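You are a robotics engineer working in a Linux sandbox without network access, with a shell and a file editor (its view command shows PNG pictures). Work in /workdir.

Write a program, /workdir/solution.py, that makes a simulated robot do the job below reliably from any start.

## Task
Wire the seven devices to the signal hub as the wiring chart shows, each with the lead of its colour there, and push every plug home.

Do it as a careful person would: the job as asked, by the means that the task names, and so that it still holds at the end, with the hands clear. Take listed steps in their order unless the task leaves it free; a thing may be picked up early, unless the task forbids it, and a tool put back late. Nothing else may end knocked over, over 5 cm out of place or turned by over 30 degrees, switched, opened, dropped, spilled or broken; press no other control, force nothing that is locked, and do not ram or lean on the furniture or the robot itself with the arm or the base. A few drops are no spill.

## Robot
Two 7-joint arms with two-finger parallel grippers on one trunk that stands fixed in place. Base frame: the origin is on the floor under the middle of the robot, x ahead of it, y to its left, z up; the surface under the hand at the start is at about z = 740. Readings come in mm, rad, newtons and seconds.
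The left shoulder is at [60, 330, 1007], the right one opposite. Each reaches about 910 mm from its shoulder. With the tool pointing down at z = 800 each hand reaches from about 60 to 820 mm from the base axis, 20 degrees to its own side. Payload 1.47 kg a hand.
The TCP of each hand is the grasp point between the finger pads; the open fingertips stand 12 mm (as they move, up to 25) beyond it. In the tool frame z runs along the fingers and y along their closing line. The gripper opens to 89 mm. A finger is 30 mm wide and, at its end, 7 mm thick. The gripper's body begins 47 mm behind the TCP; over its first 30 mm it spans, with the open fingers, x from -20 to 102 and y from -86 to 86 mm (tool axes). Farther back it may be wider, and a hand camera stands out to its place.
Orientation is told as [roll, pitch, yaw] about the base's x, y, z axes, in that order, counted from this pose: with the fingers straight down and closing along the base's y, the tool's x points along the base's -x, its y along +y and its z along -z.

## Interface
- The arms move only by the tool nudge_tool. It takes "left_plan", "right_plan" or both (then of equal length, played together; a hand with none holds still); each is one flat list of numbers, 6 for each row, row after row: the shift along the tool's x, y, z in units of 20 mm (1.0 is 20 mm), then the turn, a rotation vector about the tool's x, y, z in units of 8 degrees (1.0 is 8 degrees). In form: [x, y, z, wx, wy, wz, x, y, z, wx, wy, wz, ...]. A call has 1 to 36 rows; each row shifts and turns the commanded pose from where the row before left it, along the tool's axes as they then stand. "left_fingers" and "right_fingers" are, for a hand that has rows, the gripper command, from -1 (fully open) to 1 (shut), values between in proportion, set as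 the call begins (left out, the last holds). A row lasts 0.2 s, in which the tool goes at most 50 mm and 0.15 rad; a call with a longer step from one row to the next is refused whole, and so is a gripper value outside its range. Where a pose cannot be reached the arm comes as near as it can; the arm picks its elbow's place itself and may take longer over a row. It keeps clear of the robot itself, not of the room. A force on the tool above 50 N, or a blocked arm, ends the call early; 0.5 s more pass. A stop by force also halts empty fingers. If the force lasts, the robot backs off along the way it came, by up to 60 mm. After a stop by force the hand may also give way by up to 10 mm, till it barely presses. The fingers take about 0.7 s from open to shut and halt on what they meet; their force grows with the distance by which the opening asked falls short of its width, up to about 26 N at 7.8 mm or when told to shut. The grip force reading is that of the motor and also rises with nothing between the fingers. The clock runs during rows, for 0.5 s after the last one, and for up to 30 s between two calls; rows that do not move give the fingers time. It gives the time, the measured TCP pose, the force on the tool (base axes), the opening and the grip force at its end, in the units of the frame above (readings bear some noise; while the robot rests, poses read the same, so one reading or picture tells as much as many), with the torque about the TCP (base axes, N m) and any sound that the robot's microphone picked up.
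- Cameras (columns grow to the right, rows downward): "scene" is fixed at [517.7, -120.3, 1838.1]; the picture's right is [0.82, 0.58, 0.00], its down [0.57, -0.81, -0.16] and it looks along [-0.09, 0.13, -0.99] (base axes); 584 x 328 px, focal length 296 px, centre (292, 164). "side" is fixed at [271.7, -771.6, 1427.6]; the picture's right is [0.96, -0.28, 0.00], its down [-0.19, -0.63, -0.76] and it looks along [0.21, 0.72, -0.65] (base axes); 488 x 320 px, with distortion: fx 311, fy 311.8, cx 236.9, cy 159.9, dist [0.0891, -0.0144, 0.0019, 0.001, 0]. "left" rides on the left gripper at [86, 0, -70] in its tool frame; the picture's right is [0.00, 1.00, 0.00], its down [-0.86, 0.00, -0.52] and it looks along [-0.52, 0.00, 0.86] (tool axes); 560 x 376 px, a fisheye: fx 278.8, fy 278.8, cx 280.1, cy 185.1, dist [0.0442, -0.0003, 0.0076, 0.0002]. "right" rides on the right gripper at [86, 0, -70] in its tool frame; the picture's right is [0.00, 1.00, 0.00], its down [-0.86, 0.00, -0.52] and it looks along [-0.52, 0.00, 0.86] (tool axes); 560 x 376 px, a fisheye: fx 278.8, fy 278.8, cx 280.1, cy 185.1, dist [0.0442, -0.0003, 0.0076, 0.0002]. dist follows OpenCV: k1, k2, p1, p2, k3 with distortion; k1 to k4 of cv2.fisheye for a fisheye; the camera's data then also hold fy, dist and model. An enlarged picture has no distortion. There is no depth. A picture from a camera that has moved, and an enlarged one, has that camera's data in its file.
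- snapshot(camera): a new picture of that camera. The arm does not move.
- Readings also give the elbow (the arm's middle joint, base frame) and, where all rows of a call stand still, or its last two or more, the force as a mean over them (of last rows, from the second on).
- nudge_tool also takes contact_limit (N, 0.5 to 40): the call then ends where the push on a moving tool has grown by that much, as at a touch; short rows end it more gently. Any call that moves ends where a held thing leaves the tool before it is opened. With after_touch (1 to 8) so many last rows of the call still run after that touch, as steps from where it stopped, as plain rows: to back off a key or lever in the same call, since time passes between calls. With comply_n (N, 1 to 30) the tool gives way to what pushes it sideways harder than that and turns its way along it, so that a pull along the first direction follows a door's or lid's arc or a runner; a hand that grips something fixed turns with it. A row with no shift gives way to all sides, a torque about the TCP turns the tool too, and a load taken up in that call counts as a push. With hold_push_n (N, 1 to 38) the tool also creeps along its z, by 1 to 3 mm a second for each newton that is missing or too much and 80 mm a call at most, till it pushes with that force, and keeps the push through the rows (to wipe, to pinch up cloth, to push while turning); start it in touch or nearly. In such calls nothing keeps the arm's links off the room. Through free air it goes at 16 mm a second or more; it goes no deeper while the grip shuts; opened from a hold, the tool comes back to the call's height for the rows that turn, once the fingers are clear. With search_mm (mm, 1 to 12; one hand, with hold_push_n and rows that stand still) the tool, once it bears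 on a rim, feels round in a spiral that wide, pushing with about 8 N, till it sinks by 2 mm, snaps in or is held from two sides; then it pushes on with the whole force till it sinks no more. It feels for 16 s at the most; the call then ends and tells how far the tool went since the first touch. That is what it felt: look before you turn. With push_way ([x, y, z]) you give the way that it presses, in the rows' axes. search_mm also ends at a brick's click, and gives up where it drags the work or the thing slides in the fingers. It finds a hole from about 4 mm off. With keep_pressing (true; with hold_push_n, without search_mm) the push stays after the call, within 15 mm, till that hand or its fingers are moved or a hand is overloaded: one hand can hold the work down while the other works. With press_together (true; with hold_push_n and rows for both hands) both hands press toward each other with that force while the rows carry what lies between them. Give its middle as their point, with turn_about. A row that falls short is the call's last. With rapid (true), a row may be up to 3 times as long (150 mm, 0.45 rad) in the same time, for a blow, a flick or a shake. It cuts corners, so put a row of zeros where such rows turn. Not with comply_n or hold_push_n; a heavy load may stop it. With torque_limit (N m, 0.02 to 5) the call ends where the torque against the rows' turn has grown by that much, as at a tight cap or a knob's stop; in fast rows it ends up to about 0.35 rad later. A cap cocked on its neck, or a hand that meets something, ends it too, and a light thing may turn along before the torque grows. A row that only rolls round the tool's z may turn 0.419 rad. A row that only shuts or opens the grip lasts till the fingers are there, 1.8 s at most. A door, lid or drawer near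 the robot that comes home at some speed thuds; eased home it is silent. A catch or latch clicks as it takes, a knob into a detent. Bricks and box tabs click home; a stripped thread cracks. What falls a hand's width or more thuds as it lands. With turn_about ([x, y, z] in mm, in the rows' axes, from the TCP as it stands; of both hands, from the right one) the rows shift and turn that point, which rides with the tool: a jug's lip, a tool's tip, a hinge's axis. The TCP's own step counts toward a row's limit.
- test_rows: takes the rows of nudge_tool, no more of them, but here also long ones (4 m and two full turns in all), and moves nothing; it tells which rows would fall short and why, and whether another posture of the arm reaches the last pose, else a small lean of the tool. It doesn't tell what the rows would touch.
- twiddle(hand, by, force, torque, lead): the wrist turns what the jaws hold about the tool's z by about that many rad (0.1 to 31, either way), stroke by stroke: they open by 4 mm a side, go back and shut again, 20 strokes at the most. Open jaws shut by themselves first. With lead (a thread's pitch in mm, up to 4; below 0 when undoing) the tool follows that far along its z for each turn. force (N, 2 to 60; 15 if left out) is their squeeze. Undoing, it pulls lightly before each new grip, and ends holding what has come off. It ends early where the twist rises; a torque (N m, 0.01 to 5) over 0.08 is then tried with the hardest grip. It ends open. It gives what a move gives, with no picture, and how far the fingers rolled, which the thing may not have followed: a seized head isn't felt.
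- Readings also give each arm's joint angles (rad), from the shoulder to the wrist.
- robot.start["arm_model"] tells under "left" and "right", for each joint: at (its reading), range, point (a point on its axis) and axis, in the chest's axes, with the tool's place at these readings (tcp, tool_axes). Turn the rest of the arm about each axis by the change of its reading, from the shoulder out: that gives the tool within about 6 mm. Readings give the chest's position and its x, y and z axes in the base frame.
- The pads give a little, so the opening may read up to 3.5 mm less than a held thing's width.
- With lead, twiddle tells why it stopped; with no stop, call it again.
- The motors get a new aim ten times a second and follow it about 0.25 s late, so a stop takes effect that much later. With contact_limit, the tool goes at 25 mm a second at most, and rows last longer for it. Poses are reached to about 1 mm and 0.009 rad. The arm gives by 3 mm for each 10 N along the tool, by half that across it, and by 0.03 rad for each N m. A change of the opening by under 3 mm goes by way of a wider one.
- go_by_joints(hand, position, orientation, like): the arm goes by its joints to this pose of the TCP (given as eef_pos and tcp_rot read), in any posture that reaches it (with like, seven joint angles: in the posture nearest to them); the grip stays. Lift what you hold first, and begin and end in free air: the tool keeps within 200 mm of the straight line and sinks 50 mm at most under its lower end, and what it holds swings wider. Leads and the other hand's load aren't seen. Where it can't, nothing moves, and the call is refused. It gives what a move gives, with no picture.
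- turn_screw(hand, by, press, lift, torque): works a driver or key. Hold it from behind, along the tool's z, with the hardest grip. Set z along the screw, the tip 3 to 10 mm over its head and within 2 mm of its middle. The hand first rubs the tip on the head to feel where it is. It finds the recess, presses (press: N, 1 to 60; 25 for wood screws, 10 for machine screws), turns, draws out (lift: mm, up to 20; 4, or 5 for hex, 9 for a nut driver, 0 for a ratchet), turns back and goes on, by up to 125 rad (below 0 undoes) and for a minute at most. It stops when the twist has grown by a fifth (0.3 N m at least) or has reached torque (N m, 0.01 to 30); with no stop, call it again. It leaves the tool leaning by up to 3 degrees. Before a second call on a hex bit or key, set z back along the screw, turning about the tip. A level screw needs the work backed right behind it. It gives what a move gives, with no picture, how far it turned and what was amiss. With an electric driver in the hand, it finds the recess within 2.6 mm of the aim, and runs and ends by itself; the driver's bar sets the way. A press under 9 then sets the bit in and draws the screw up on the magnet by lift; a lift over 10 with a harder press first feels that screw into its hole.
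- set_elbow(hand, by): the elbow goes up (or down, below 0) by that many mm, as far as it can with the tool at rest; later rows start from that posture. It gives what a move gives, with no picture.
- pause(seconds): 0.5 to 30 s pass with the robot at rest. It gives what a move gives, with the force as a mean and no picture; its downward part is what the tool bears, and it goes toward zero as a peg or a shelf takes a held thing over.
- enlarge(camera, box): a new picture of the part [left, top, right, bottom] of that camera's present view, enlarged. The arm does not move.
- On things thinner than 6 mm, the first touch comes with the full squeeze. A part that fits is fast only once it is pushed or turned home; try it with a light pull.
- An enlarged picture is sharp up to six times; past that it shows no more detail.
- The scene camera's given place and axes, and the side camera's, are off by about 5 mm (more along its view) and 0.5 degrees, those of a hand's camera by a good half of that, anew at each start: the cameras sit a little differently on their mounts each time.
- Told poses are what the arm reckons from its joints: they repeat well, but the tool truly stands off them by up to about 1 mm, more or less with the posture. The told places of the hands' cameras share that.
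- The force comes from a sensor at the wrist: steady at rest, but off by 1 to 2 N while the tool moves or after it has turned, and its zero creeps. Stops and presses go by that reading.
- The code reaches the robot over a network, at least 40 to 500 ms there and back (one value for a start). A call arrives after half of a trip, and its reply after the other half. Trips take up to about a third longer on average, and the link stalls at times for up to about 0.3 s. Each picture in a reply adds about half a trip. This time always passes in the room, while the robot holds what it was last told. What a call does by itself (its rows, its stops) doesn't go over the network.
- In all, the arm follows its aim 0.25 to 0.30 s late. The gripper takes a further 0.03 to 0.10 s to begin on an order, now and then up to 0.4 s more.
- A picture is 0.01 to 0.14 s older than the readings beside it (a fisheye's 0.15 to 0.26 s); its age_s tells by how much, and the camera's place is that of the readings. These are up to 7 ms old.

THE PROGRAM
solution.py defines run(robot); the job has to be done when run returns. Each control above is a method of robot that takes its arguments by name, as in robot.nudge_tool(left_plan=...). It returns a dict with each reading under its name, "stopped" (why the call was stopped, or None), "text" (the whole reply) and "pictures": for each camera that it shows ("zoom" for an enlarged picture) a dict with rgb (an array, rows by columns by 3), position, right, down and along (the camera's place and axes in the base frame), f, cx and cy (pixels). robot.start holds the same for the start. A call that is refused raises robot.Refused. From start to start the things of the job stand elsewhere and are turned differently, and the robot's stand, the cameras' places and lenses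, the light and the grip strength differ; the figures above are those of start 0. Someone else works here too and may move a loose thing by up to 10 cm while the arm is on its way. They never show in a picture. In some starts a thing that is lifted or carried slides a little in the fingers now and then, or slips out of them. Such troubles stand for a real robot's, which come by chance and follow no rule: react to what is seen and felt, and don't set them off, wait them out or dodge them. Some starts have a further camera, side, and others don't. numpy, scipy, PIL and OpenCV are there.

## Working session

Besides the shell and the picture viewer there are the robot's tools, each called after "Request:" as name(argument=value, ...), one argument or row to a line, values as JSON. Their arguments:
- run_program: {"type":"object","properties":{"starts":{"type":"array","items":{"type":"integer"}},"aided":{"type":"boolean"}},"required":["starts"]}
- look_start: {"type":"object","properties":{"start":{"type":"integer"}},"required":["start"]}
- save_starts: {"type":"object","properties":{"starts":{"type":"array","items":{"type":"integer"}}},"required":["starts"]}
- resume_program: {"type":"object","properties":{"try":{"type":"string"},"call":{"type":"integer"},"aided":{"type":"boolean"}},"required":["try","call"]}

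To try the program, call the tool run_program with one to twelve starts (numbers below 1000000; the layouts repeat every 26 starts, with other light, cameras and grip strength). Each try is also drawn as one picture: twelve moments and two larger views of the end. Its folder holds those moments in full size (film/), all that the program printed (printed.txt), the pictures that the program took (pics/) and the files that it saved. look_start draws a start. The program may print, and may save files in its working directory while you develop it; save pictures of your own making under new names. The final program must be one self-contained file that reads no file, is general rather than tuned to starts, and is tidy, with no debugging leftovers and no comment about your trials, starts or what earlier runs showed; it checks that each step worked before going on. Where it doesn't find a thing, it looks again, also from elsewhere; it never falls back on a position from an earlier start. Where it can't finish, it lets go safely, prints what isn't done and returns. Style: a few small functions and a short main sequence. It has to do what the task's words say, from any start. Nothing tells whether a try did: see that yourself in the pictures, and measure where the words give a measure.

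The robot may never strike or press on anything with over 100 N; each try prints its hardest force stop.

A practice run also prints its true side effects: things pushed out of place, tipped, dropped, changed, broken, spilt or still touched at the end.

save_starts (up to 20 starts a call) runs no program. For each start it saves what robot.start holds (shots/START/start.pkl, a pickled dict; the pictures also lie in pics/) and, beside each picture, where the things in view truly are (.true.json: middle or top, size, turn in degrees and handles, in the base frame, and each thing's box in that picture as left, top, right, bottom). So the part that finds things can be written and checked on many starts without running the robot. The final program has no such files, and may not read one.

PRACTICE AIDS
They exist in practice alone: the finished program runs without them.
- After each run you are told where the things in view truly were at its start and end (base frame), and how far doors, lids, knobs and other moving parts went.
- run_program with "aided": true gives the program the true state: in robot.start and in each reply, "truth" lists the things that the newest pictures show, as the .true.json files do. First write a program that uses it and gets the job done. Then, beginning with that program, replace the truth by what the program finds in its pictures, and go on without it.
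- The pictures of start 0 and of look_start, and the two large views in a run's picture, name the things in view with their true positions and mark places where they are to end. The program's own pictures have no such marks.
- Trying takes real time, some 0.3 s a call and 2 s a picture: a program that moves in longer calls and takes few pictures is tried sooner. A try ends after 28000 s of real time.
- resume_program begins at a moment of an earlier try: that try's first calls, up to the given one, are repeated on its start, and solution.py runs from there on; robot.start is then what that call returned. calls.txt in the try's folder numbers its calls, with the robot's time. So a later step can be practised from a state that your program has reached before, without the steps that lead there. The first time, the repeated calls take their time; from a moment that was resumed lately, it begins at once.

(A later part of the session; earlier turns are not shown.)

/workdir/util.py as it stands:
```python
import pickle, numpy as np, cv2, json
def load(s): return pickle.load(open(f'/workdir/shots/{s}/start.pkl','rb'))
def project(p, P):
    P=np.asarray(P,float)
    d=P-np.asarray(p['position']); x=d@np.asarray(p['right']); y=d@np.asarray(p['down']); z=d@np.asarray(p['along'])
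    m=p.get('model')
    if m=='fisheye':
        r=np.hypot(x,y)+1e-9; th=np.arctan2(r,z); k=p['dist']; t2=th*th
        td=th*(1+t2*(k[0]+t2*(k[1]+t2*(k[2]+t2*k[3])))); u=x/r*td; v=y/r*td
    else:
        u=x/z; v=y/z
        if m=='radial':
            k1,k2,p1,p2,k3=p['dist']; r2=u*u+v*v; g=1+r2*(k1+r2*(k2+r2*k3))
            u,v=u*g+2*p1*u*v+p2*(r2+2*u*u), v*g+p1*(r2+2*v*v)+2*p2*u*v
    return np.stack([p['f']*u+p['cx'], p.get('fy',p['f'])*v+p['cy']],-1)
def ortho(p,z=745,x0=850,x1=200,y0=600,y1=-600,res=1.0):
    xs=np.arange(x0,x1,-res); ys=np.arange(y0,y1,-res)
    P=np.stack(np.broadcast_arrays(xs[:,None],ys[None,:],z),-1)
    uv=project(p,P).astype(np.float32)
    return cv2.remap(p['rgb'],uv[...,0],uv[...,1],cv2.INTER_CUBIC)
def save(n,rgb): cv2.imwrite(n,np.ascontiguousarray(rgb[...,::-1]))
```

Request:
run_program(
  starts=[52,53,54,55,56,57,58,59,60,61,62,63],
)

```text
start 52: the program ran to its end; ended at 878 s after 439 calls; force stops 0; side effects: none; picture: runs/028_start52/film.png
truly, at the start (base frame, mm): white lead middle [414.0, 279.0, 743.0]; white plug middle [522.0, 368.0, 747.0], turned -61.0 degrees; white plug middle [547.0, 320.0, 747.0], turned -62.0 degrees; orange lead middle [355.0, 236.0, 744.0]; orange plug middle [500.0, 222.0, 748.0], turned -107.0 degrees; orange plug middle [473.0, 173.0, 747.0], turned -100.0 degrees; black lead middle [450.0, 39.0, 744.0]; black plug middle [550.0, 137.0, 747.0], turned -59.0 degrees; black plug middle [579.0, 92.0, 747.0], turned -56.0 degrees; yellow lead middle [434.0, 6.0, 745.0]; yellow plug middle [574.0, 10.0, 747.0], turned -93.0 degrees; yellow plug middle [564.0, -41.0, 747.0], turned -98.0 degrees; grey lead middle [375.0, -174.0, 743.0]; grey plug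 middle [492.0, -98.0, 747.0], turned -68.0 degrees; grey plug middle [512.0, -148.0, 747.0], turned -68.0 degrees; blue lead middle [458.0, -159.0, 743.0]
truly, at the end (base frame, mm): white lead middle [506.0, -213.0, 763.0]; white plug middle [614.0, -109.0, 774.0], turned -90.0 degrees; white plug middle [614.0, -317.0, 774.0], turned 91.0 degrees; orange lead middle [498.0, 200.0, 765.0]; orange plug middle [614.0, 82.0, 775.0], turned -91.0 degrees; orange plug middle [614.0, 327.0, 774.0], turned 91.0 degrees; black lead middle [489.0, -63.0, 752.0]; black plug middle [614.0, 43.0, 775.0], turned -90.0 degrees; black plug middle [614.0, -176.0, 774.0], turned -91.0 degrees; yellow lead middle [487.0, 182.0, 760.0]; yellow plug middle [614.0, 257.0, 774.0], turned -90.0 degrees; yellow plug middle [614.0, 119.0, 774.0], turned -89.0 degrees; grey lead middle [505.0, -228.0, 757.0]; grey plug middle [614.0, -71.0, 774.0], turned -90.0 degrees; grey plug middle [614.0, -386.0, 774.0], turned -91.0 degrees; blue lead middle [491.0, 76.0, 762.0]
Trying again: the fingers find no room
Trying again: the yellow lead is not where it was seen
Trying again: the right hand has no proper hold
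All seven leads are wired.

start 53: the program ran to its end; ended at 942 s after 502 calls; force stops 0; side effects: none; picture: runs/028_start53/film.png
truly, at the start (base frame, mm): white lead middle [391.0, 287.0, 743.0]; white plug middle [527.0, 258.0, 747.0], turned -113.0 degrees; white plug middle [506.0, 209.0, 747.0], turned -113.0 degrees; orange lead middle [394.0, 144.0, 743.0]; orange plug middle [533.0, 136.0, 747.0], turned -104.0 degrees; orange plug middle [520.0, 84.0, 747.0], turned -104.0 degrees; black lead middle [470.0, 40.0, 743.0]; black plug middle [601.0, 93.0, 747.0], turned -89.0 degrees; black plug middle [602.0, 39.0, 747.0], turned -89.0 degrees; yellow lead middle [447.0, -109.0, 743.0]; yellow plug middle [567.0, -37.0, 747.0], turned -70.0 degrees; yellow plug middle [585.0, -88.0, 747.0], turned -70.0 degrees; grey lead middle [425.0, -225.0, 744.0]; grey plug middle [542.0, -148.0, 747.0], turned -71.0 degrees; grey plug middle [562.0, -198.0, 748.0], turned -69.0 degrees; blue lead middle [429.0, -250.0, 745.0]
truly, at the end (base frame, mm): white lead middle [540.0, -269.0, 758.0]; white plug middle [664.0, -367.0, 773.0], turned 90.0 degrees; white plug middle [664.0, -159.0, 774.0], turned -89.0 degrees; orange lead middle [551.0, 157.0, 762.0]; orange plug middle [664.0, 31.0, 774.0], turned -90.0 degrees; orange plug middle [664.0, 277.0, 774.0], turned 133.0 degrees; black lead middle [571.0, -141.0, 772.0]; black plug middle [664.0, -7.0, 774.0], turned 18.0 degrees; black plug middle [664.0, -227.0, 774.0], turned -175.0 degrees; yellow lead middle [547.0, 129.0, 763.0]; yellow plug middle [664.0, 207.0, 774.0], turned -57.0 degrees; yellow plug middle [664.0, 69.0, 773.0], turned -90.0 degrees; grey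 lead middle [556.0, -278.0, 756.0]; grey plug middle [664.0, -437.0, 774.0], turned 90.0 degrees; grey plug middle [664.0, -121.0, 774.0], turned 90.0 degrees; blue lead middle [541.0, 51.0, 767.0]
Trying again: the lead is caught or has slipped
Trying again: the lead is caught or has slipped
Trying again: the right hand did not arrive (stopped in row 10 (right hand): the held thing left the tool; the commanded pose is now the measured one)
Trying again: the lead is caught or has slipped
All seven leads are wired.

start 54: the program ran to its end; ended at 732 s after 399 calls; force stops 0; side effects: none; picture: runs/028_start54/film.png
truly, at the start (base frame, mm): white lead middle [540.0, 362.0, 745.0]; white plug middle [652.0, 445.0, 747.0], turned -68.0 degrees; white plug middle [676.0, 397.0, 747.0], turned -66.0 degrees; orange lead middle [528.0, 347.0, 744.0]; orange plug middle [666.0, 324.0, 748.0], turned -109.0 degrees; orange plug middle [647.0, 274.0, 747.0], turned -108.0 degrees; black lead middle [534.0, 188.0, 743.0]; black plug middle [667.0, 232.0, 747.0], turned -83.0 degrees; black plug middle [673.0, 178.0, 747.0], turned -83.0 degrees; yellow lead middle [529.0, 86.0, 743.0]; yellow plug middle [669.0, 83.0, 747.0], turned -102.0 degrees; yellow plug middle [657.0, 30.0, 747.0], turned -102.0 degrees; grey lead middle [502.0, -59.0, 744.0]; grey plug middle [638.0, -27.0, 747.0], turned -82.0 degrees; grey plug middle [639.0, -81.0, 747.0], turned -95.0 degrees; blue lead middle [462.0, -114.0, 744.0]
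truly, at the end (base frame, mm): white lead middle [586.0, -113.0, 756.0]; white plug middle [714.0, -9.0, 774.0], turned -90.0 degrees; white plug middle [714.0, -217.0, 774.0], turned -90.0 degrees; orange lead middle [592.0, 299.0, 752.0]; orange plug middle [713.0, 427.0, 772.0], turned -99.0 degrees; orange plug middle [714.0, 181.0, 774.0], turned -90.0 degrees; black lead middle [588.0, 29.0, 754.0]; black plug middle [714.0, 143.0, 774.0], turned -90.0 degrees; black plug middle [714.0, -77.0, 774.0], turned -90.0 degrees; yellow lead middle [590.0, 300.0, 766.0]; yellow plug middle [714.0, 219.0, 774.0], turned -90.0 degrees; yellow plug middle [714.0, 357.0, 774.0], turned 113.0 degrees; grey lead middle [606.0, -131.0, 757.0]; grey plug middle [714.0, -287.0, 774.0], turned 90.0 degrees; grey plug middle [714.0, 29.0, 774.0], turned 91.0 degrees; blue lead middle [593.0, 197.0, 766.0]
Looking again: the chart's entries do not match the labels
All seven leads are wired.

start 55: the program ran to its end; ended at 792 s after 444 calls; force stops 0; side effects: none; picture: runs/028_start55/film.png
truly, at the start (base frame, mm): white lead middle [350.0, 254.0, 743.0]; white plug middle [488.0, 278.0, 747.0], turned -91.0 degrees; white plug middle [486.0, 224.0, 747.0], turned -91.0 degrees; orange lead middle [409.0, 153.0, 743.0]; orange plug middle [548.0, 156.0, 747.0], turned -100.0 degrees; orange plug middle [539.0, 103.0, 747.0], turned -100.0 degrees; black lead middle [426.0, 54.0, 743.0]; black plug middle [566.0, 53.0, 747.0], turned -101.0 degrees; black plug middle [555.0, 0.0, 747.0], turned -101.0 degrees; yellow lead middle [406.0, -123.0, 745.0]; yellow plug middle [524.0, -46.0, 747.0], turned -66.0 degrees; yellow plug middle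 [542.0, -94.0, 747.0], turned -72.0 degrees; grey lead middle [413.0, -165.0, 744.0]; grey plug middle [552.0, -170.0, 747.0], turned -101.0 degrees; grey plug middle [540.0, -222.0, 747.0], turned -104.0 degrees; blue lead middle [388.0, -340.0, 743.0]
truly, at the end (base frame, mm): white lead middle [487.0, -251.0, 762.0]; white plug middle [614.0, -159.0, 774.0], turned -90.0 degrees; white plug middle [614.0, -367.0, 774.0], turned -90.0 degrees; orange lead middle [508.0, 160.0, 761.0]; orange plug middle [614.0, 31.0, 774.0], turned -90.0 degrees; orange plug middle [614.0, 277.0, 774.0], turned 171.0 degrees; black lead middle [489.0, -115.0, 753.0]; black plug middle [614.0, -7.0, 774.0], turned -90.0 degrees; black plug middle [614.0, -227.0, 774.0], turned -90.0 degrees; yellow lead middle [490.0, 136.0, 773.0]; yellow plug middle [614.0, 69.0, 774.0], turned -90.0 degrees; yellow plug middle [614.0, 207.0, 774.0], turned 108.0 degrees; grey lead middle [513.0, -285.0, 757.0]; grey plug middle [614.0, -437.0, 774.0], turned -10.0 degrees; grey plug middle [614.0, -121.0, 774.0], turned -89.0 degrees; blue lead middle [487.0, 52.0, 761.0]
Trying again: the lead is caught or has slipped
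Trying again: the fingers find no room
All seven leads are wired.

start 56: the program ran to its end; ended at 714 s after 395 calls; force stops 0; side effects: none; picture: runs/028_start56/film.png
truly, at the start (base frame, mm): white lead middle [417.0, 356.0, 743.0]; white plug middle [555.0, 376.0, 747.0], turned -93.0 degrees; white plug middle [553.0, 322.0, 747.0], turned -93.0 degrees; orange lead middle [412.0, 241.0, 743.0]; orange plug middle [551.0, 228.0, 747.0], turned -107.0 degrees; orange plug middle [536.0, 176.0, 747.0], turned -107.0 degrees; black lead middle [421.0, 149.0, 743.0]; black plug middle [559.0, 130.0, 747.0], turned -109.0 degrees; black plug middle [542.0, 79.0, 747.0], turned -109.0 degrees; yellow lead middle [385.0, 38.0, 743.0]; yellow plug middle [524.0, 31.0, 747.0], turned -104.0 degrees; yellow plug middle [512.0, -21.0, 747.0], turned -104.0 degrees; grey lead middle [442.0, -106.0, 743.0]; grey plug middle [581.0, -89.0, 747.0], turned -94.0 degrees; grey plug middle [577.0, -142.0, 747.0], turned -94.0 degrees; blue lead middle [358.0, -235.0, 743.0]
truly, at the end (base frame, mm): white lead middle [504.0, -206.0, 766.0]; white plug middle [614.0, -109.0, 774.0], turned -90.0 degrees; white plug middle [614.0, -317.0, 774.0], turned 119.0 degrees; orange lead middle [502.0, 212.0, 758.0]; orange plug middle [614.0, 81.0, 773.0], turned -90.0 degrees; orange plug middle [614.0, 327.0, 774.0], turned 165.0 degrees; black lead middle [493.0, -70.0, 768.0]; black plug middle [614.0, -177.0, 774.0], turned 25.0 degrees; black plug middle [614.0, 43.0, 774.0], turned -90.0 degrees; yellow lead middle [493.0, 183.0, 766.0]; yellow plug middle [614.0, 119.0, 774.0], turned -91.0 degrees; yellow plug middle [614.0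, 257.0, 775.0], turned 171.0 degrees; grey lead middle [514.0, -232.0, 759.0]; grey plug middle [614.0, -387.0, 775.0], turned 6.0 degrees; grey plug middle [614.0, -71.0, 774.0], turned -90.0 degrees; blue lead middle [483.0, 93.0, 758.0]
All seven leads are wired.

start 57: the program ran to its end; ended at 854 s after 410 calls; force stops 0; side effects: none; picture: runs/028_start57/film.png
truly, at the start (base frame, mm): white lead middle [435.0, 247.0, 743.0]; white plug middle [552.0, 323.0, 747.0], turned -68.0 degrees; white plug middle [573.0, 273.0, 747.0], turned -68.0 degrees; orange lead middle [359.0, 140.0, 745.0]; orange plug middle [486.0, 197.0, 747.0], turned -78.0 degrees; orange plug middle [498.0, 145.0, 747.0], turned -78.0 degrees; black lead middle [403.0, 116.0, 743.0]; black plug middle [542.0, 92.0, 747.0], turned -114.0 degrees; black plug middle [521.0, 42.0, 747.0], turned -108.0 degrees; yellow lead middle [434.0, 7.0, 743.0]; yellow plug middle [572.0, -12.0, 747.0], turned -109.0 degrees; yellow plug middle [554.0, -63.0, 747.0], turned -109.0 degrees; grey lead middle [415.0, -106.0, 743.0]; grey plug middle [555.0, -111.0, 747.0], turned -103.0 degrees; grey plug middle [542.0, -164.0, 747.0], turned -103.0 degrees; blue lead middle [339.0, -272.0, 743.0]
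truly, at the end (base frame, mm): white lead middle [541.0, -180.0, 769.0]; white plug middle [614.0, -109.0, 774.0], turned -90.0 degrees; white plug middle [614.0, -317.0, 774.0], turned 176.0 degrees; orange lead middle [505.0, 222.0, 758.0]; orange plug middle [614.0, 81.0, 774.0], turned -90.0 degrees; orange plug middle [614.0, 327.0, 774.0], turned 90.0 degrees; black lead middle [488.0, -69.0, 754.0]; black plug middle [614.0, 43.0, 774.0], turned -90.0 degrees; black plug middle [614.0, -177.0, 774.0], turned -90.0 degrees; yellow lead middle [505.0, 198.0, 761.0]; yellow plug middle [614.0, 257.0, 774.0], turned -90.0 degrees; yellow plug middle [614.0, 119.0, 774.0], turned -90.0 degrees; grey lead middle [504.0, -228.0, 768.0]; grey plug middle [614.0, -71.0, 774.0], turned -90.0 degrees; grey plug middle [614.0, -387.0, 774.0], turned -90.0 degrees; blue lead middle [484.0, 93.0, 757.0]
Trying again: the lead is caught or has slipped
All seven leads are wired.

start 58: the program ran to its end; ended at 770 s after 414 calls; force stops 0; side effects: none; picture: runs/028_start58/film.png
truly, at the start (base frame, mm): white lead middle [355.0, 332.0, 743.0]; white plug middle [493.0, 352.0, 747.0], turned -93.0 degrees; white plug middle [490.0, 298.0, 747.0], turned -93.0 degrees; orange lead middle [402.0, 236.0, 743.0]; orange plug middle [538.0, 264.0, 747.0], turned -90.0 degrees; orange plug middle [539.0, 210.0, 747.0], turned -90.0 degrees; black lead middle [363.0, 109.0, 743.0]; black plug middle [502.0, 130.0, 747.0], turned -93.0 degrees; black plug middle [499.0, 76.0, 748.0], turned -92.0 degrees; yellow lead middle [400.0, 66.0, 744.0]; yellow plug middle [539.0, 28.0, 747.0], turned -115.0 degrees; yellow plug middle [506.0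, -17.0, 747.0], turned -113.0 degrees; grey lead middle [426.0, -127.0, 743.0]; grey plug middle [559.0, -84.0, 747.0], turned -83.0 degrees; grey plug middle [566.0, -138.0, 747.0], turned -83.0 degrees; blue lead middle [414.0, -205.0, 743.0]
truly, at the end (base frame, mm): white lead middle [496.0, -171.0, 763.0]; white plug middle [614.0, -267.0, 774.0], turned -69.0 degrees; white plug middle [614.0, -59.0, 774.0], turned -90.0 degrees; orange lead middle [499.0, 256.0, 760.0]; orange plug middle [614.0, 131.0, 774.0], turned -90.0 degrees; orange plug middle [614.0, 377.0, 774.0], turned 87.0 degrees; black lead middle [488.0, -18.0, 755.0]; black plug middle [614.0, 93.0, 774.0], turned -90.0 degrees; black plug middle [614.0, -127.0, 774.0], turned -91.0 degrees; yellow lead middle [502.0, 237.0, 778.0]; yellow plug middle [614.0, 169.0, 775.0], turned 90.0 degrees; yellow plug middle [614.0, 307.0, 775.0], turned -9.0 degrees; grey lead middle [512.0, -180.0, 758.0]; grey plug middle [614.0, -337.0, 774.0], turned -129.0 degrees; grey plug middle [614.0, -21.0, 774.0], turned -89.0 degrees; blue lead middle [493.0, 147.0, 766.0]
Trying again: the left hand did not arrive (stopped in row 8 (left hand): the held thing left the tool; the commanded pose is now the measured one)
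All seven leads are wired.

start 59: the program ran to its end; ended at 1019 s after 449 calls; force stops 0; side effects: none; picture: runs/028_start59/film.png
truly, at the start (base frame, mm): white lead middle [284.0, 307.0, 743.0]; white plug middle [411.0, 366.0, 747.0], turned -76.0 degrees; white plug middle [424.0, 314.0, 747.0], turned -76.0 degrees; orange lead middle [372.0, 230.0, 745.0]; orange plug middle [490.0, 296.0, 747.0], turned -78.0 degrees; orange plug middle [514.0, 246.0, 747.0], turned -81.0 degrees; black lead middle [374.0, 203.0, 744.0]; black plug middle [512.0, 189.0, 748.0], turned -104.0 degrees; black plug middle [499.0, 137.0, 747.0], turned -107.0 degrees; yellow lead middle [396.0, -25.0, 743.0]; yellow plug middle [510.0, 55.0, 747.0], turned -66.0 degrees; yellow plug middle [532.0, 5.0, 747.0], turned -66.0 degrees; grey lead middle [362.0, -141.0, 743.0]; grey plug middle [482.0, -71.0, 747.0], turned -71.0 degrees; grey plug middle [500.0, -122.0, 747.0], turned -71.0 degrees; blue lead middle [304.0, -240.0, 744.0]
truly, at the end (base frame, mm): white lead middle [438.0, -157.0, 765.0]; white plug middle [564.0, -267.0, 774.0], turned 90.0 degrees; white plug middle [564.0, -59.0, 774.0], turned -90.0 degrees; orange lead middle [454.0, 260.0, 762.0]; orange plug middle [564.0, 132.0, 774.0], turned -91.0 degrees; orange plug middle [563.0, 377.0, 775.0], turned 91.0 degrees; black lead middle [471.0, -20.0, 792.0]; black plug middle [564.0, -127.0, 775.0], turned -172.0 degrees; black plug middle [564.0, 93.0, 775.0], turned -2.0 degrees; yellow lead middle [431.0, 234.0, 758.0]; yellow plug middle [564.0, 307.0, 775.0], turned -89.0 degrees; yellow plug middle [564.0, 169.0, 774.0], turned -90.0 degrees; grey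 lead middle [457.0, -171.0, 755.0]; grey plug middle [564.0, -21.0, 774.0], turned -90.0 degrees; grey plug middle [564.0, -337.0, 774.0], turned -90.0 degrees; blue lead middle [434.0, 151.0, 758.0]
Trying again: the left hand did not arrive (stopped in row 1 (left hand): the held thing left the tool; the commanded pose is now the measured one)
Trying again: the lead is caught or has slipped
Trying again: the lead is caught or has slipped
Trying again: the left hand has no proper hold
All seven leads are wired.

start 60: the program ran to its end; ended at 1027 s after 517 calls; force stops 0; side effects: none; picture: runs/028_start60/film.png
truly, at the start (base frame, mm): white lead middle [452.0, 301.0, 743.0]; white plug middle [592.0, 303.0, 747.0], turned -101.0 degrees; white plug middle [582.0, 250.0, 747.0], turned -101.0 degrees; orange lead middle [409.0, 150.0, 743.0]; orange plug middle [546.0, 173.0, 747.0], turned -91.0 degrees; orange plug middle [545.0, 119.0, 747.0], turned -91.0 degrees; black lead middle [423.0, 39.0, 743.0]; black plug middle [563.0, 48.0, 747.0], turned -97.0 degrees; black plug middle [556.0, -5.0, 747.0], turned -97.0 degrees; yellow lead middle [458.0, -78.0, 743.0]; yellow plug middle [595.0, -51.0, 747.0], turned -90.0 degrees; yellow plug middle [595.0, -105.0, 747.0], turned -90.0 degrees; grey lead middle [470.0, -178.0, 743.0]; grey plug middle [607.0, -149.0, 747.0], turned -89.0 degrees; grey plug middle [608.0, -203.0, 747.0], turned -89.0 degrees; blue lead middle [443.0, -316.0, 743.0]
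truly, at the end (base frame, mm): white lead middle [601.0, -310.0, 795.0]; white plug middle [664.0, -367.0, 774.0], turned 43.0 degrees; white plug middle [664.0, -159.0, 774.0], turned -14.0 degrees; orange lead middle [554.0, 159.0, 764.0]; orange plug middle [664.0, 31.0, 774.0], turned -90.0 degrees; orange plug middle [664.0, 277.0, 775.0], turned 136.0 degrees; black lead middle [551.0, -124.0, 762.0]; black plug middle [664.0, -227.0, 774.0], turned 55.0 degrees; black plug middle [664.0, -7.0, 774.0], turned -90.0 degrees; yellow lead middle [544.0, 134.0, 768.0]; yellow plug middle [664.0, 207.0, 775.0], turned 29.0 degrees; yellow plug middle [664.0, 69.0, 774.0], turned -90.0 degrees; grey lead middle [559.0, -281.0, 759.0]; grey plug middle [664.0, -436.0, 774.0], turned 52.0 degrees; grey plug middle [664.0, -121.0, 774.0], turned -89.0 degrees; blue lead middle [534.0, 41.0, 758.0]
Trying again: the fingers find no room
Trying again: the fingers find no room
Trying again: the white plug cannot be gripped as it lies
All seven leads are wired.

start 61: the program ran to its end; ended at 802 s after 410 calls; force stops 0; side effects: none; picture: runs/028_start61/film.png
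truly, at the start (base frame, mm): white lead middle [339.0, 220.0, 743.0]; white plug middle [470.0, 270.0, 747.0], turned -81.0 degrees; white plug middle [478.0, 216.0, 748.0], turned -78.0 degrees; orange lead middle [428.0, 170.0, 743.0]; orange plug middle [567.0, 173.0, 747.0], turned -100.0 degrees; orange plug middle [558.0, 120.0, 747.0], turned -100.0 degrees; black lead middle [385.0, 62.0, 743.0]; black plug middle [524.0, 47.0, 747.0], turned -107.0 degrees; black plug middle [508.0, -4.0, 747.0], turned -107.0 degrees; yellow lead middle [417.0, -55.0, 743.0]; yellow plug middle [557.0, -59.0, 747.0], turned -98.0 degrees; yellow plug middle [543.0, -113.0, 747.0], turned -106.0 degrees; grey lead middle [410.0, -142.0, 743.0]; grey plug middle [549.0, -156.0, 747.0], turned -102.0 degrees; grey plug middle [534.0, -208.0, 747.0], turned -111.0 degrees; blue lead middle [398.0, -381.0, 744.0]
truly, at the end (base frame, mm): white lead middle [486.0, -256.0, 760.0]; white plug middle [614.0, -159.0, 774.0], turned -90.0 degrees; white plug middle [614.0, -367.0, 774.0], turned -90.0 degrees; orange lead middle [502.0, 157.0, 761.0]; orange plug middle [614.0, 31.0, 774.0], turned -90.0 degrees; orange plug middle [614.0, 277.0, 774.0], turned 91.0 degrees; black lead middle [496.0, -118.0, 767.0]; black plug middle [614.0, -227.0, 774.0], turned 47.0 degrees; black plug middle [614.0, -7.0, 774.0], turned -90.0 degrees; yellow lead middle [493.0, 138.0, 776.0]; yellow plug middle [614.0, 69.0, 774.0], turned -90.0 degrees; yellow plug middle [614.0, 207.0, 775.0], turned 150.0 degrees; grey lead middle [513.0, -280.0, 760.0]; grey plug middle [614.0, -437.0, 775.0], turned 32.0 degrees; grey plug middle [614.0, -121.0, 774.0], turned -90.0 degrees; blue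 lead middle [484.0, 46.0, 761.0]
Trying again: the black plug cannot be gripped as it lies
All seven leads are wired.

start 62: the program ran to its end; ended at 706 s after 366 calls; force stops 0; side effects: none; picture: runs/028_start62/film.png
truly, at the start (base frame, mm): white lead middle [434.0, 385.0, 743.0]; white plug middle [569.0, 350.0, 747.0], turned -115.0 degrees; white plug middle [546.0, 302.0, 747.0], turned -115.0 degrees; orange lead middle [483.0, 259.0, 743.0]; orange plug middle [621.0, 281.0, 747.0], turned -92.0 degrees; orange plug middle [619.0, 227.0, 747.0], turned -92.0 degrees; black lead middle [422.0, 95.0, 744.0]; black plug middle [557.0, 143.0, 747.0], turned -81.0 degrees; black plug middle [558.0, 89.0, 747.0], turned -83.0 degrees; yellow lead middle [468.0, 34.0, 744.0]; yellow plug middle [606.0, 33.0, 747.0], turned -102.0 degrees; yellow plug middle [602.0, 0.0, 747.0], turned -94.0 degrees; grey lead middle [444.0, -48.0, 743.0]; grey plug middle [574.0, -49.0, 747.0], turned -109.0 degrees; grey plug middle [580.0, -107.0, 747.0], turned -100.0 degrees; blue lead middle [442.0, -138.0, 743.0]
truly, at the end (base frame, mm): white lead middle [537.0, -164.0, 754.0]; white plug middle [664.0, -59.0, 774.0], turned -89.0 degrees; white plug middle [664.0, -267.0, 774.0], turned -90.0 degrees; orange lead middle [555.0, 261.0, 759.0]; orange plug middle [664.0, 131.0, 774.0], turned -90.0 degrees; orange plug middle [664.0, 377.0, 774.0], turned 177.0 degrees; black lead middle [538.0, -14.0, 758.0]; black plug middle [664.0, -127.0, 774.0], turned 90.0 degrees; black plug middle [664.0, 93.0, 774.0], turned 90.0 degrees; yellow lead middle [543.0, 235.0, 765.0]; yellow plug middle [664.0, 169.0, 774.0], turned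 -90.0 degrees; yellow plug middle [664.0, 307.0, 774.0], turned 163.0 degrees; grey lead middle [555.0, -177.0, 759.0]; grey plug middle [664.0, -21.0, 774.0], turned -90.0 degrees; grey plug middle [664.0, -337.0, 774.0], turned -90.0 degrees; blue lead middle [541.0, 145.0, 765.0]
Trying again: the grey plug cannot be gripped as it lies
All seven leads are wired.

start 63: the program ran to its end; ended at 652 s after 354 calls; force stops 0; side effects: none; picture: runs/028_start63/film.png
truly, at the start (base frame, mm): white lead middle [473.0, 351.0, 744.0]; white plug middle [577.0, 444.0, 747.0], turned -59.0 degrees; white plug middle [605.0, 398.0, 748.0], turned -59.0 degrees; orange lead middle [532.0, 328.0, 743.0]; orange plug middle [671.0, 334.0, 747.0], turned -99.0 degrees; orange plug middle [663.0, 280.0, 747.0], turned -99.0 degrees; black lead middle [510.0, 199.0, 743.0]; black plug middle [650.0, 203.0, 747.0], turned -100.0 degrees; black plug middle [641.0, 149.0, 747.0], turned -100.0 degrees; yellow lead middle [539.0, 100.0, 743.0]; yellow plug middle [679.0, 95.0, 747.0], turned -103.0 degrees; yellow plug middle [666.0, 43.0, 747.0], turned -103.0 degrees; grey lead middle [453.0, -29.0, 743.0]; grey plug middle [588.0, 5.0, 747.0], turned -87.0 degrees; grey plug middle [591.0, -49.0, 747.0], turned -87.0 degrees; blue lead middle [473.0, -216.0, 743.0]
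truly, at the end (base frame, mm): white lead middle [587.0, -109.0, 755.0]; white plug middle [714.0, -9.0, 774.0], turned -90.0 degrees; white plug middle [714.0, -217.0, 774.0], turned -91.0 degrees; orange lead middle [594.0, 301.0, 754.0]; orange plug middle [714.0, 181.0, 774.0], turned -90.0 degrees; orange plug middle [714.0, 427.0, 774.0], turned 90.0 degrees; black lead middle [596.0, 28.0, 766.0]; black plug middle [714.0, -77.0, 775.0], turned 4.0 degrees; black plug middle [714.0, 143.0, 775.0], turned -90.0 degrees; yellow lead middle [593.0, 290.0, 764.0]; yellow plug middle [714.0, 219.0, 774.0], turned -90.0 degrees; yellow plug middle [714.0, 357.0, 774.0], turned 163.0 degrees; grey lead middle [606.0, -131.0, 755.0]; grey plug middle [714.0, 29.0, 774.0], turned -89.0 degrees; grey plug middle [714.0, -287.0, 774.0], turned -90.0 degrees; blue lead middle [592.0, 197.0, 765.0]
All seven leads are wired.
```

```bash
cd /workdir && cat > finalsheet.py <<'E'
import sys,glob,re,json,cv2,numpy as np
from util import save
def load(run,n):
    j=json.load(open(f'runs/{run}/pics/{n:03d}_zoom.json')); j={k:np.array(v) if isinstance(v,list) else v for k,v in j.items()}
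    j['rgb']=cv2.imread(f'runs/{run}/pics/{n:03d}_zoom.png')[...,::-1].copy(); return j
def last(run):
    ns=sorted(int(re.findall(r'\d+',f)[-1]) for f in glob.glob(f'runs/{run}/pics/*_zoom.png'))[-20:]
    P=[load(run,n) for n in ns]
    def y(p): return p['position'][1]+p['along'][1]*(773-p['position'][2])/p['along'][2]
    out=[]
    for p in P[::-1]:
        if p['position'][2]>960 and all(abs(y(p)-y(q))>18 for q in out): out.append(p)
        if len(out)==14: break
    return sorted(out,key=y)
if __name__=='__main__':
    rows=[]
    for run in sys.argv[1:]:
        ims=[cv2.resize(p['rgb'][230:540,175:385],(112,165),interpolation=cv2.INTER_AREA) for p in last(run)]
        ims+=[ims[0]*0]*(14-len(ims)); row=np.hstack(ims); cv2.putText(row,run[-7:],(3,14),0,0.5,(255,0,255),1); rows.append(row)
    save('view/a.png',np.vstack(rows))
E
python3 finalsheet.py 028_start5{2,3,4,5,6,7}; cp view/a.png view/b.png; python3 finalsheet.py 028_start5{8,9} 028_start6{0,1,2,3}; for s in $(seq 52 63); do echo -n "$s: "; grep -ciE "thud" runs/028_start$s/calls.txt; done; head -5 runs/028_start52/calls.txt | cut -c1-200; ls runs/028_start52
```

```text
52: 0
53: 0
54: 0
55: 0
56: 0
57: 0
58: 0
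59: 0
60: 0
61: 0
62: 0
63: 0
1 2.9 s nudge_tool
2 7.6 s go_by_joints
3 12.4 s go_by_joints
4 15.4 s nudge_tool
5 15.7 s enlarge
calls.txt
film
film.png
pics
printed.txt
solution.py
```

View /workdir/view/b.png

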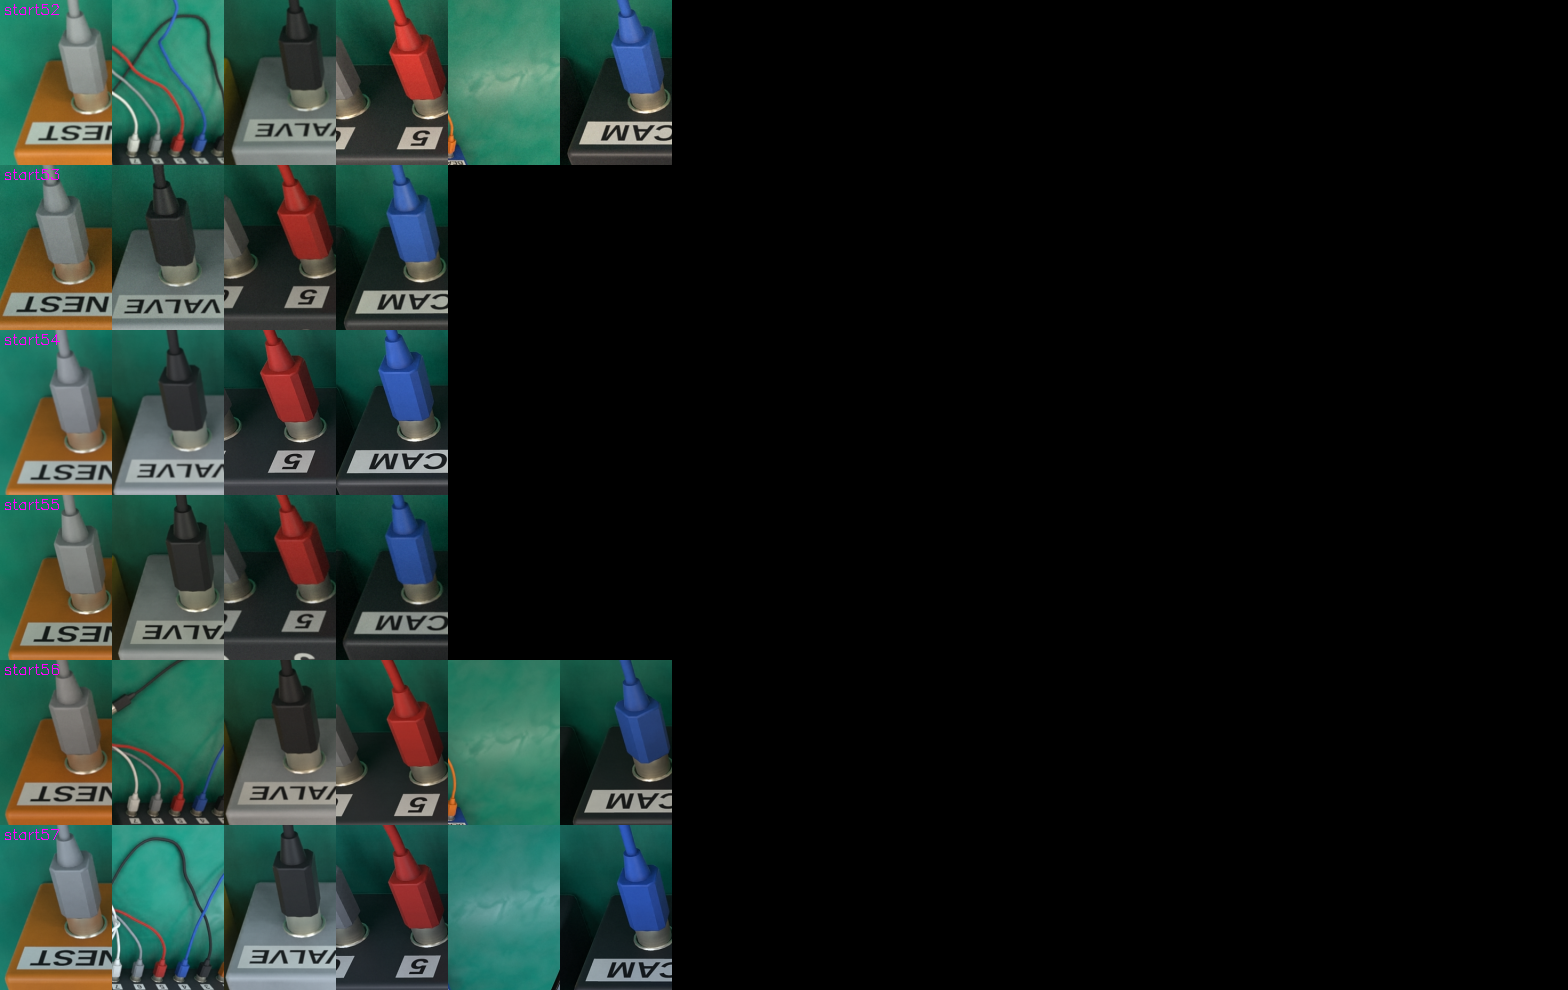

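View /workdir/view/a.png

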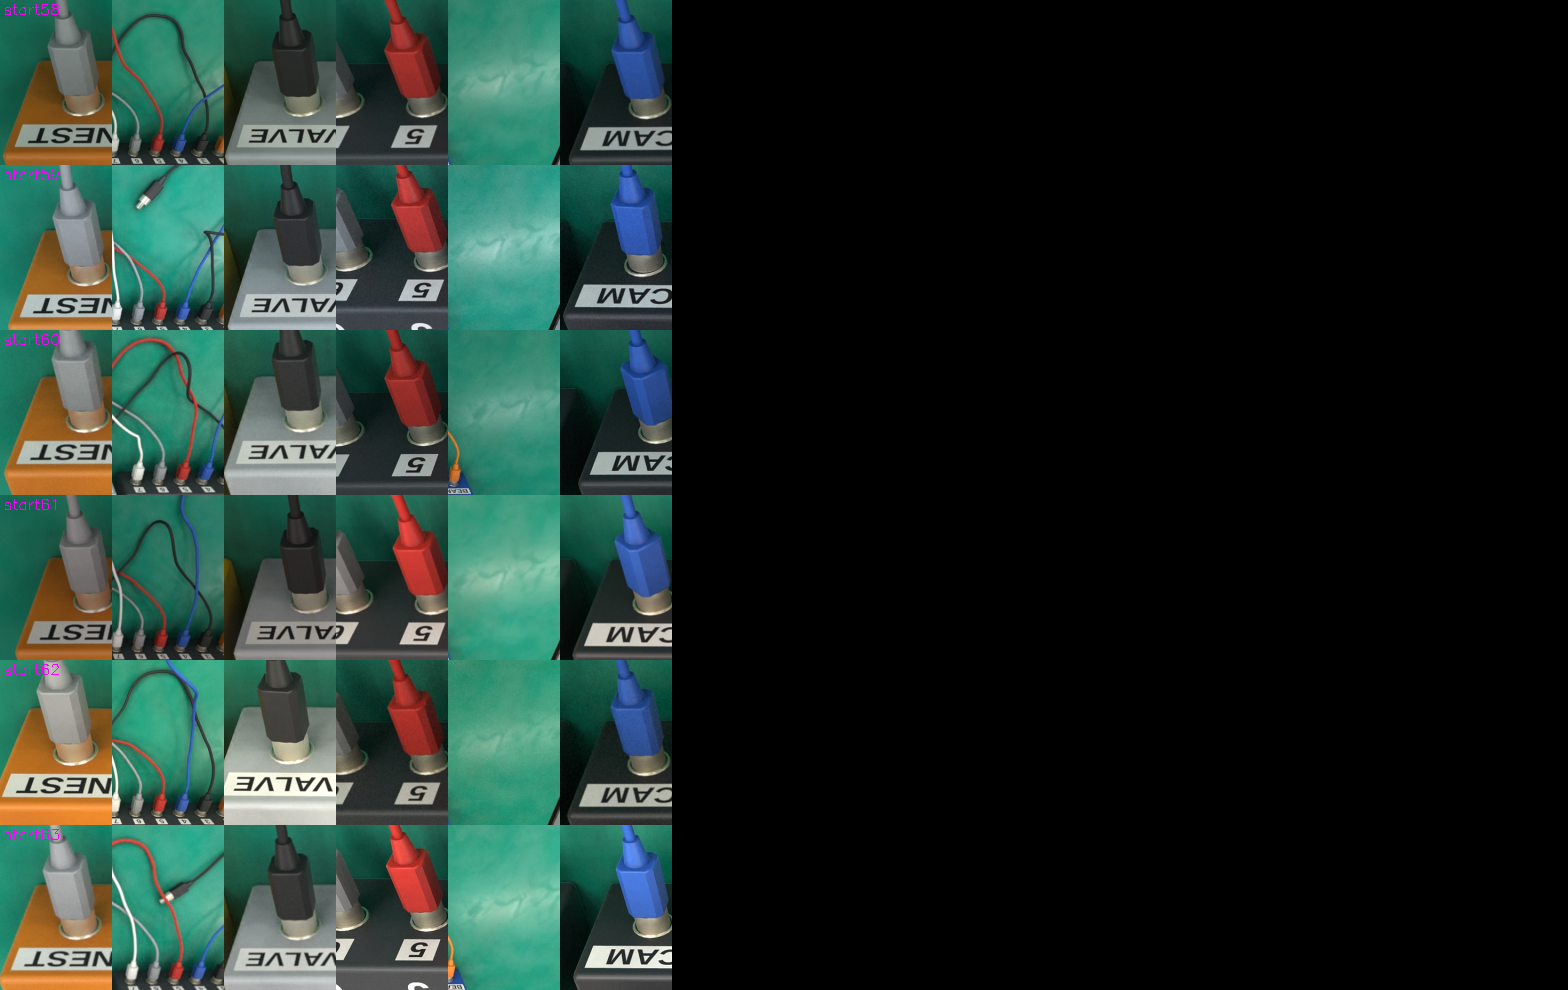

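```bash
cd /workdir; md5sum solution.py; cat finalsheet.py; ls; ls -d */ | head -50
```

```text
79b251669a28748f2990cc00850a2c47  solution.py
import sys,glob,re,json,cv2,numpy as np
from util import save
def load(run,n):
    j=json.load(open(f'runs/{run}/pics/{n:03d}_zoom.json')); j={k:np.array(v) if isinstance(v,list) else v for k,v in j.items()}
    j['rgb']=cv2.imread(f'runs/{run}/pics/{n:03d}_zoom.png')[...,::-1].copy(); return j
def last(run):
    ns=sorted(int(re.findall(r'\d+',f)[-1]) for f in glob.glob(f'runs/{run}/pics/*_zoom.png'))[-20:]
    P=[load(run,n) for n in ns]
    def y(p): return p['position'][1]+p['along'][1]*(773-p['position'][2])/p['along'][2]
    out=[]
    for p in P[::-1]:
        if p['position'][2]>960 and all(abs(y(p)-y(q))>18 for q in out): out.append(p)
        if len(out)==14: break
    return sorted(out,key=y)
if __name__=='__main__':
    rows=[]
    for run in sys.argv[1:]:
        ims=[cv2.resize(p['rgb'][230:540,175:385],(112,165),interpolation=cv2.INTER_AREA) for p in last(run)]
        ims+=[ims[0]*0]*(14-len(ims)); row=np.hstack(ims); cv2.putText(row,run[-7:],(3,14),0,0.5,(255,0,255),1); rows.append(row)
    save('view/a.png',np.vstack(rows))
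base.py
build.sh
cal.py
cal2.py
cmp.py
delta.npy
dev
finalsheet.py
fits.py
greys.pkl
homes.py
homestat.pkl
homestat.py
homeview.py
homeview2.py
hoverposes.pkl
kin.py
labs.py
lg.sh
ll.sh
maps.py
margins.py
mont.py
newfit.py
newfit2.py
old
pics
pics.py
pol
pushes.py
ring.py
ring2.py
runs
shots
simarm.py
solution.py
src
start0
sv.py
t1.py
t10.py
t11.py
t12.py
t13.py
t14.py
t15.py
t16.py
t17.py
t18.py
t19.py
t2.py
t20.py
t21.py
t22.py
t23.py
t24.py
t25.py
t26.pkl
t26.py
t27.py
t28.py
t3.py
t4.py
t5.py
t6.py
t7.py
t8.py
t9.py
truth.py
unused.py
util.py
view
dev/
old/
pics/
pol/
runs/
shots/
src/
start0/
view/
```

```bash
cd /workdir; ls runs | tail -20; ls runs/$(ls runs | tail -1); ls runs/$(ls runs | tail -1)/pics | tail -30; cat runs/$(ls runs | tail -1)/pics/$(ls runs/$(ls runs | tail -1)/pics | grep zoom.json | tail -1)
```

```text
026_start45
026_start46
026_start47
026_start48
026_start49
026_start50
026_start51
027_start49
028_start52
028_start53
028_start54
028_start55
028_start56
028_start57
028_start58
028_start59
028_start60
028_start61
028_start62
028_start63
calls.txt
film
film.png
pics
printed.txt
solution.py
381_zoom.json
381_zoom.png
382_zoom.json
382_zoom.png
383_zoom.json
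383_zoom.png
384_zoom.json
384_zoom.png
385_zoom.json
385_zoom.png
386_zoom.json
386_zoom.png
387_zoom.json
387_zoom.png
389_zoom.json
389_zoom.png
390_zoom.json
390_zoom.png
391_zoom.json
391_zoom.png
393_zoom.json
393_zoom.png
394_zoom.json
394_zoom.png
395_zoom.json
395_zoom.png
396_zoom.json
396_zoom.png
397_zoom.json
397_zoom.png
{"position": [569.5, -217.7, 982.3], "right": [0.0018, 1.0, -0.0024], "down": [0.6648, 0.0006, 0.747], "along": [0.747, -0.003, -0.6648], "f": 1124.1, "cx": 620.3, "cy": 624.6, "age_s": 0.19}
```

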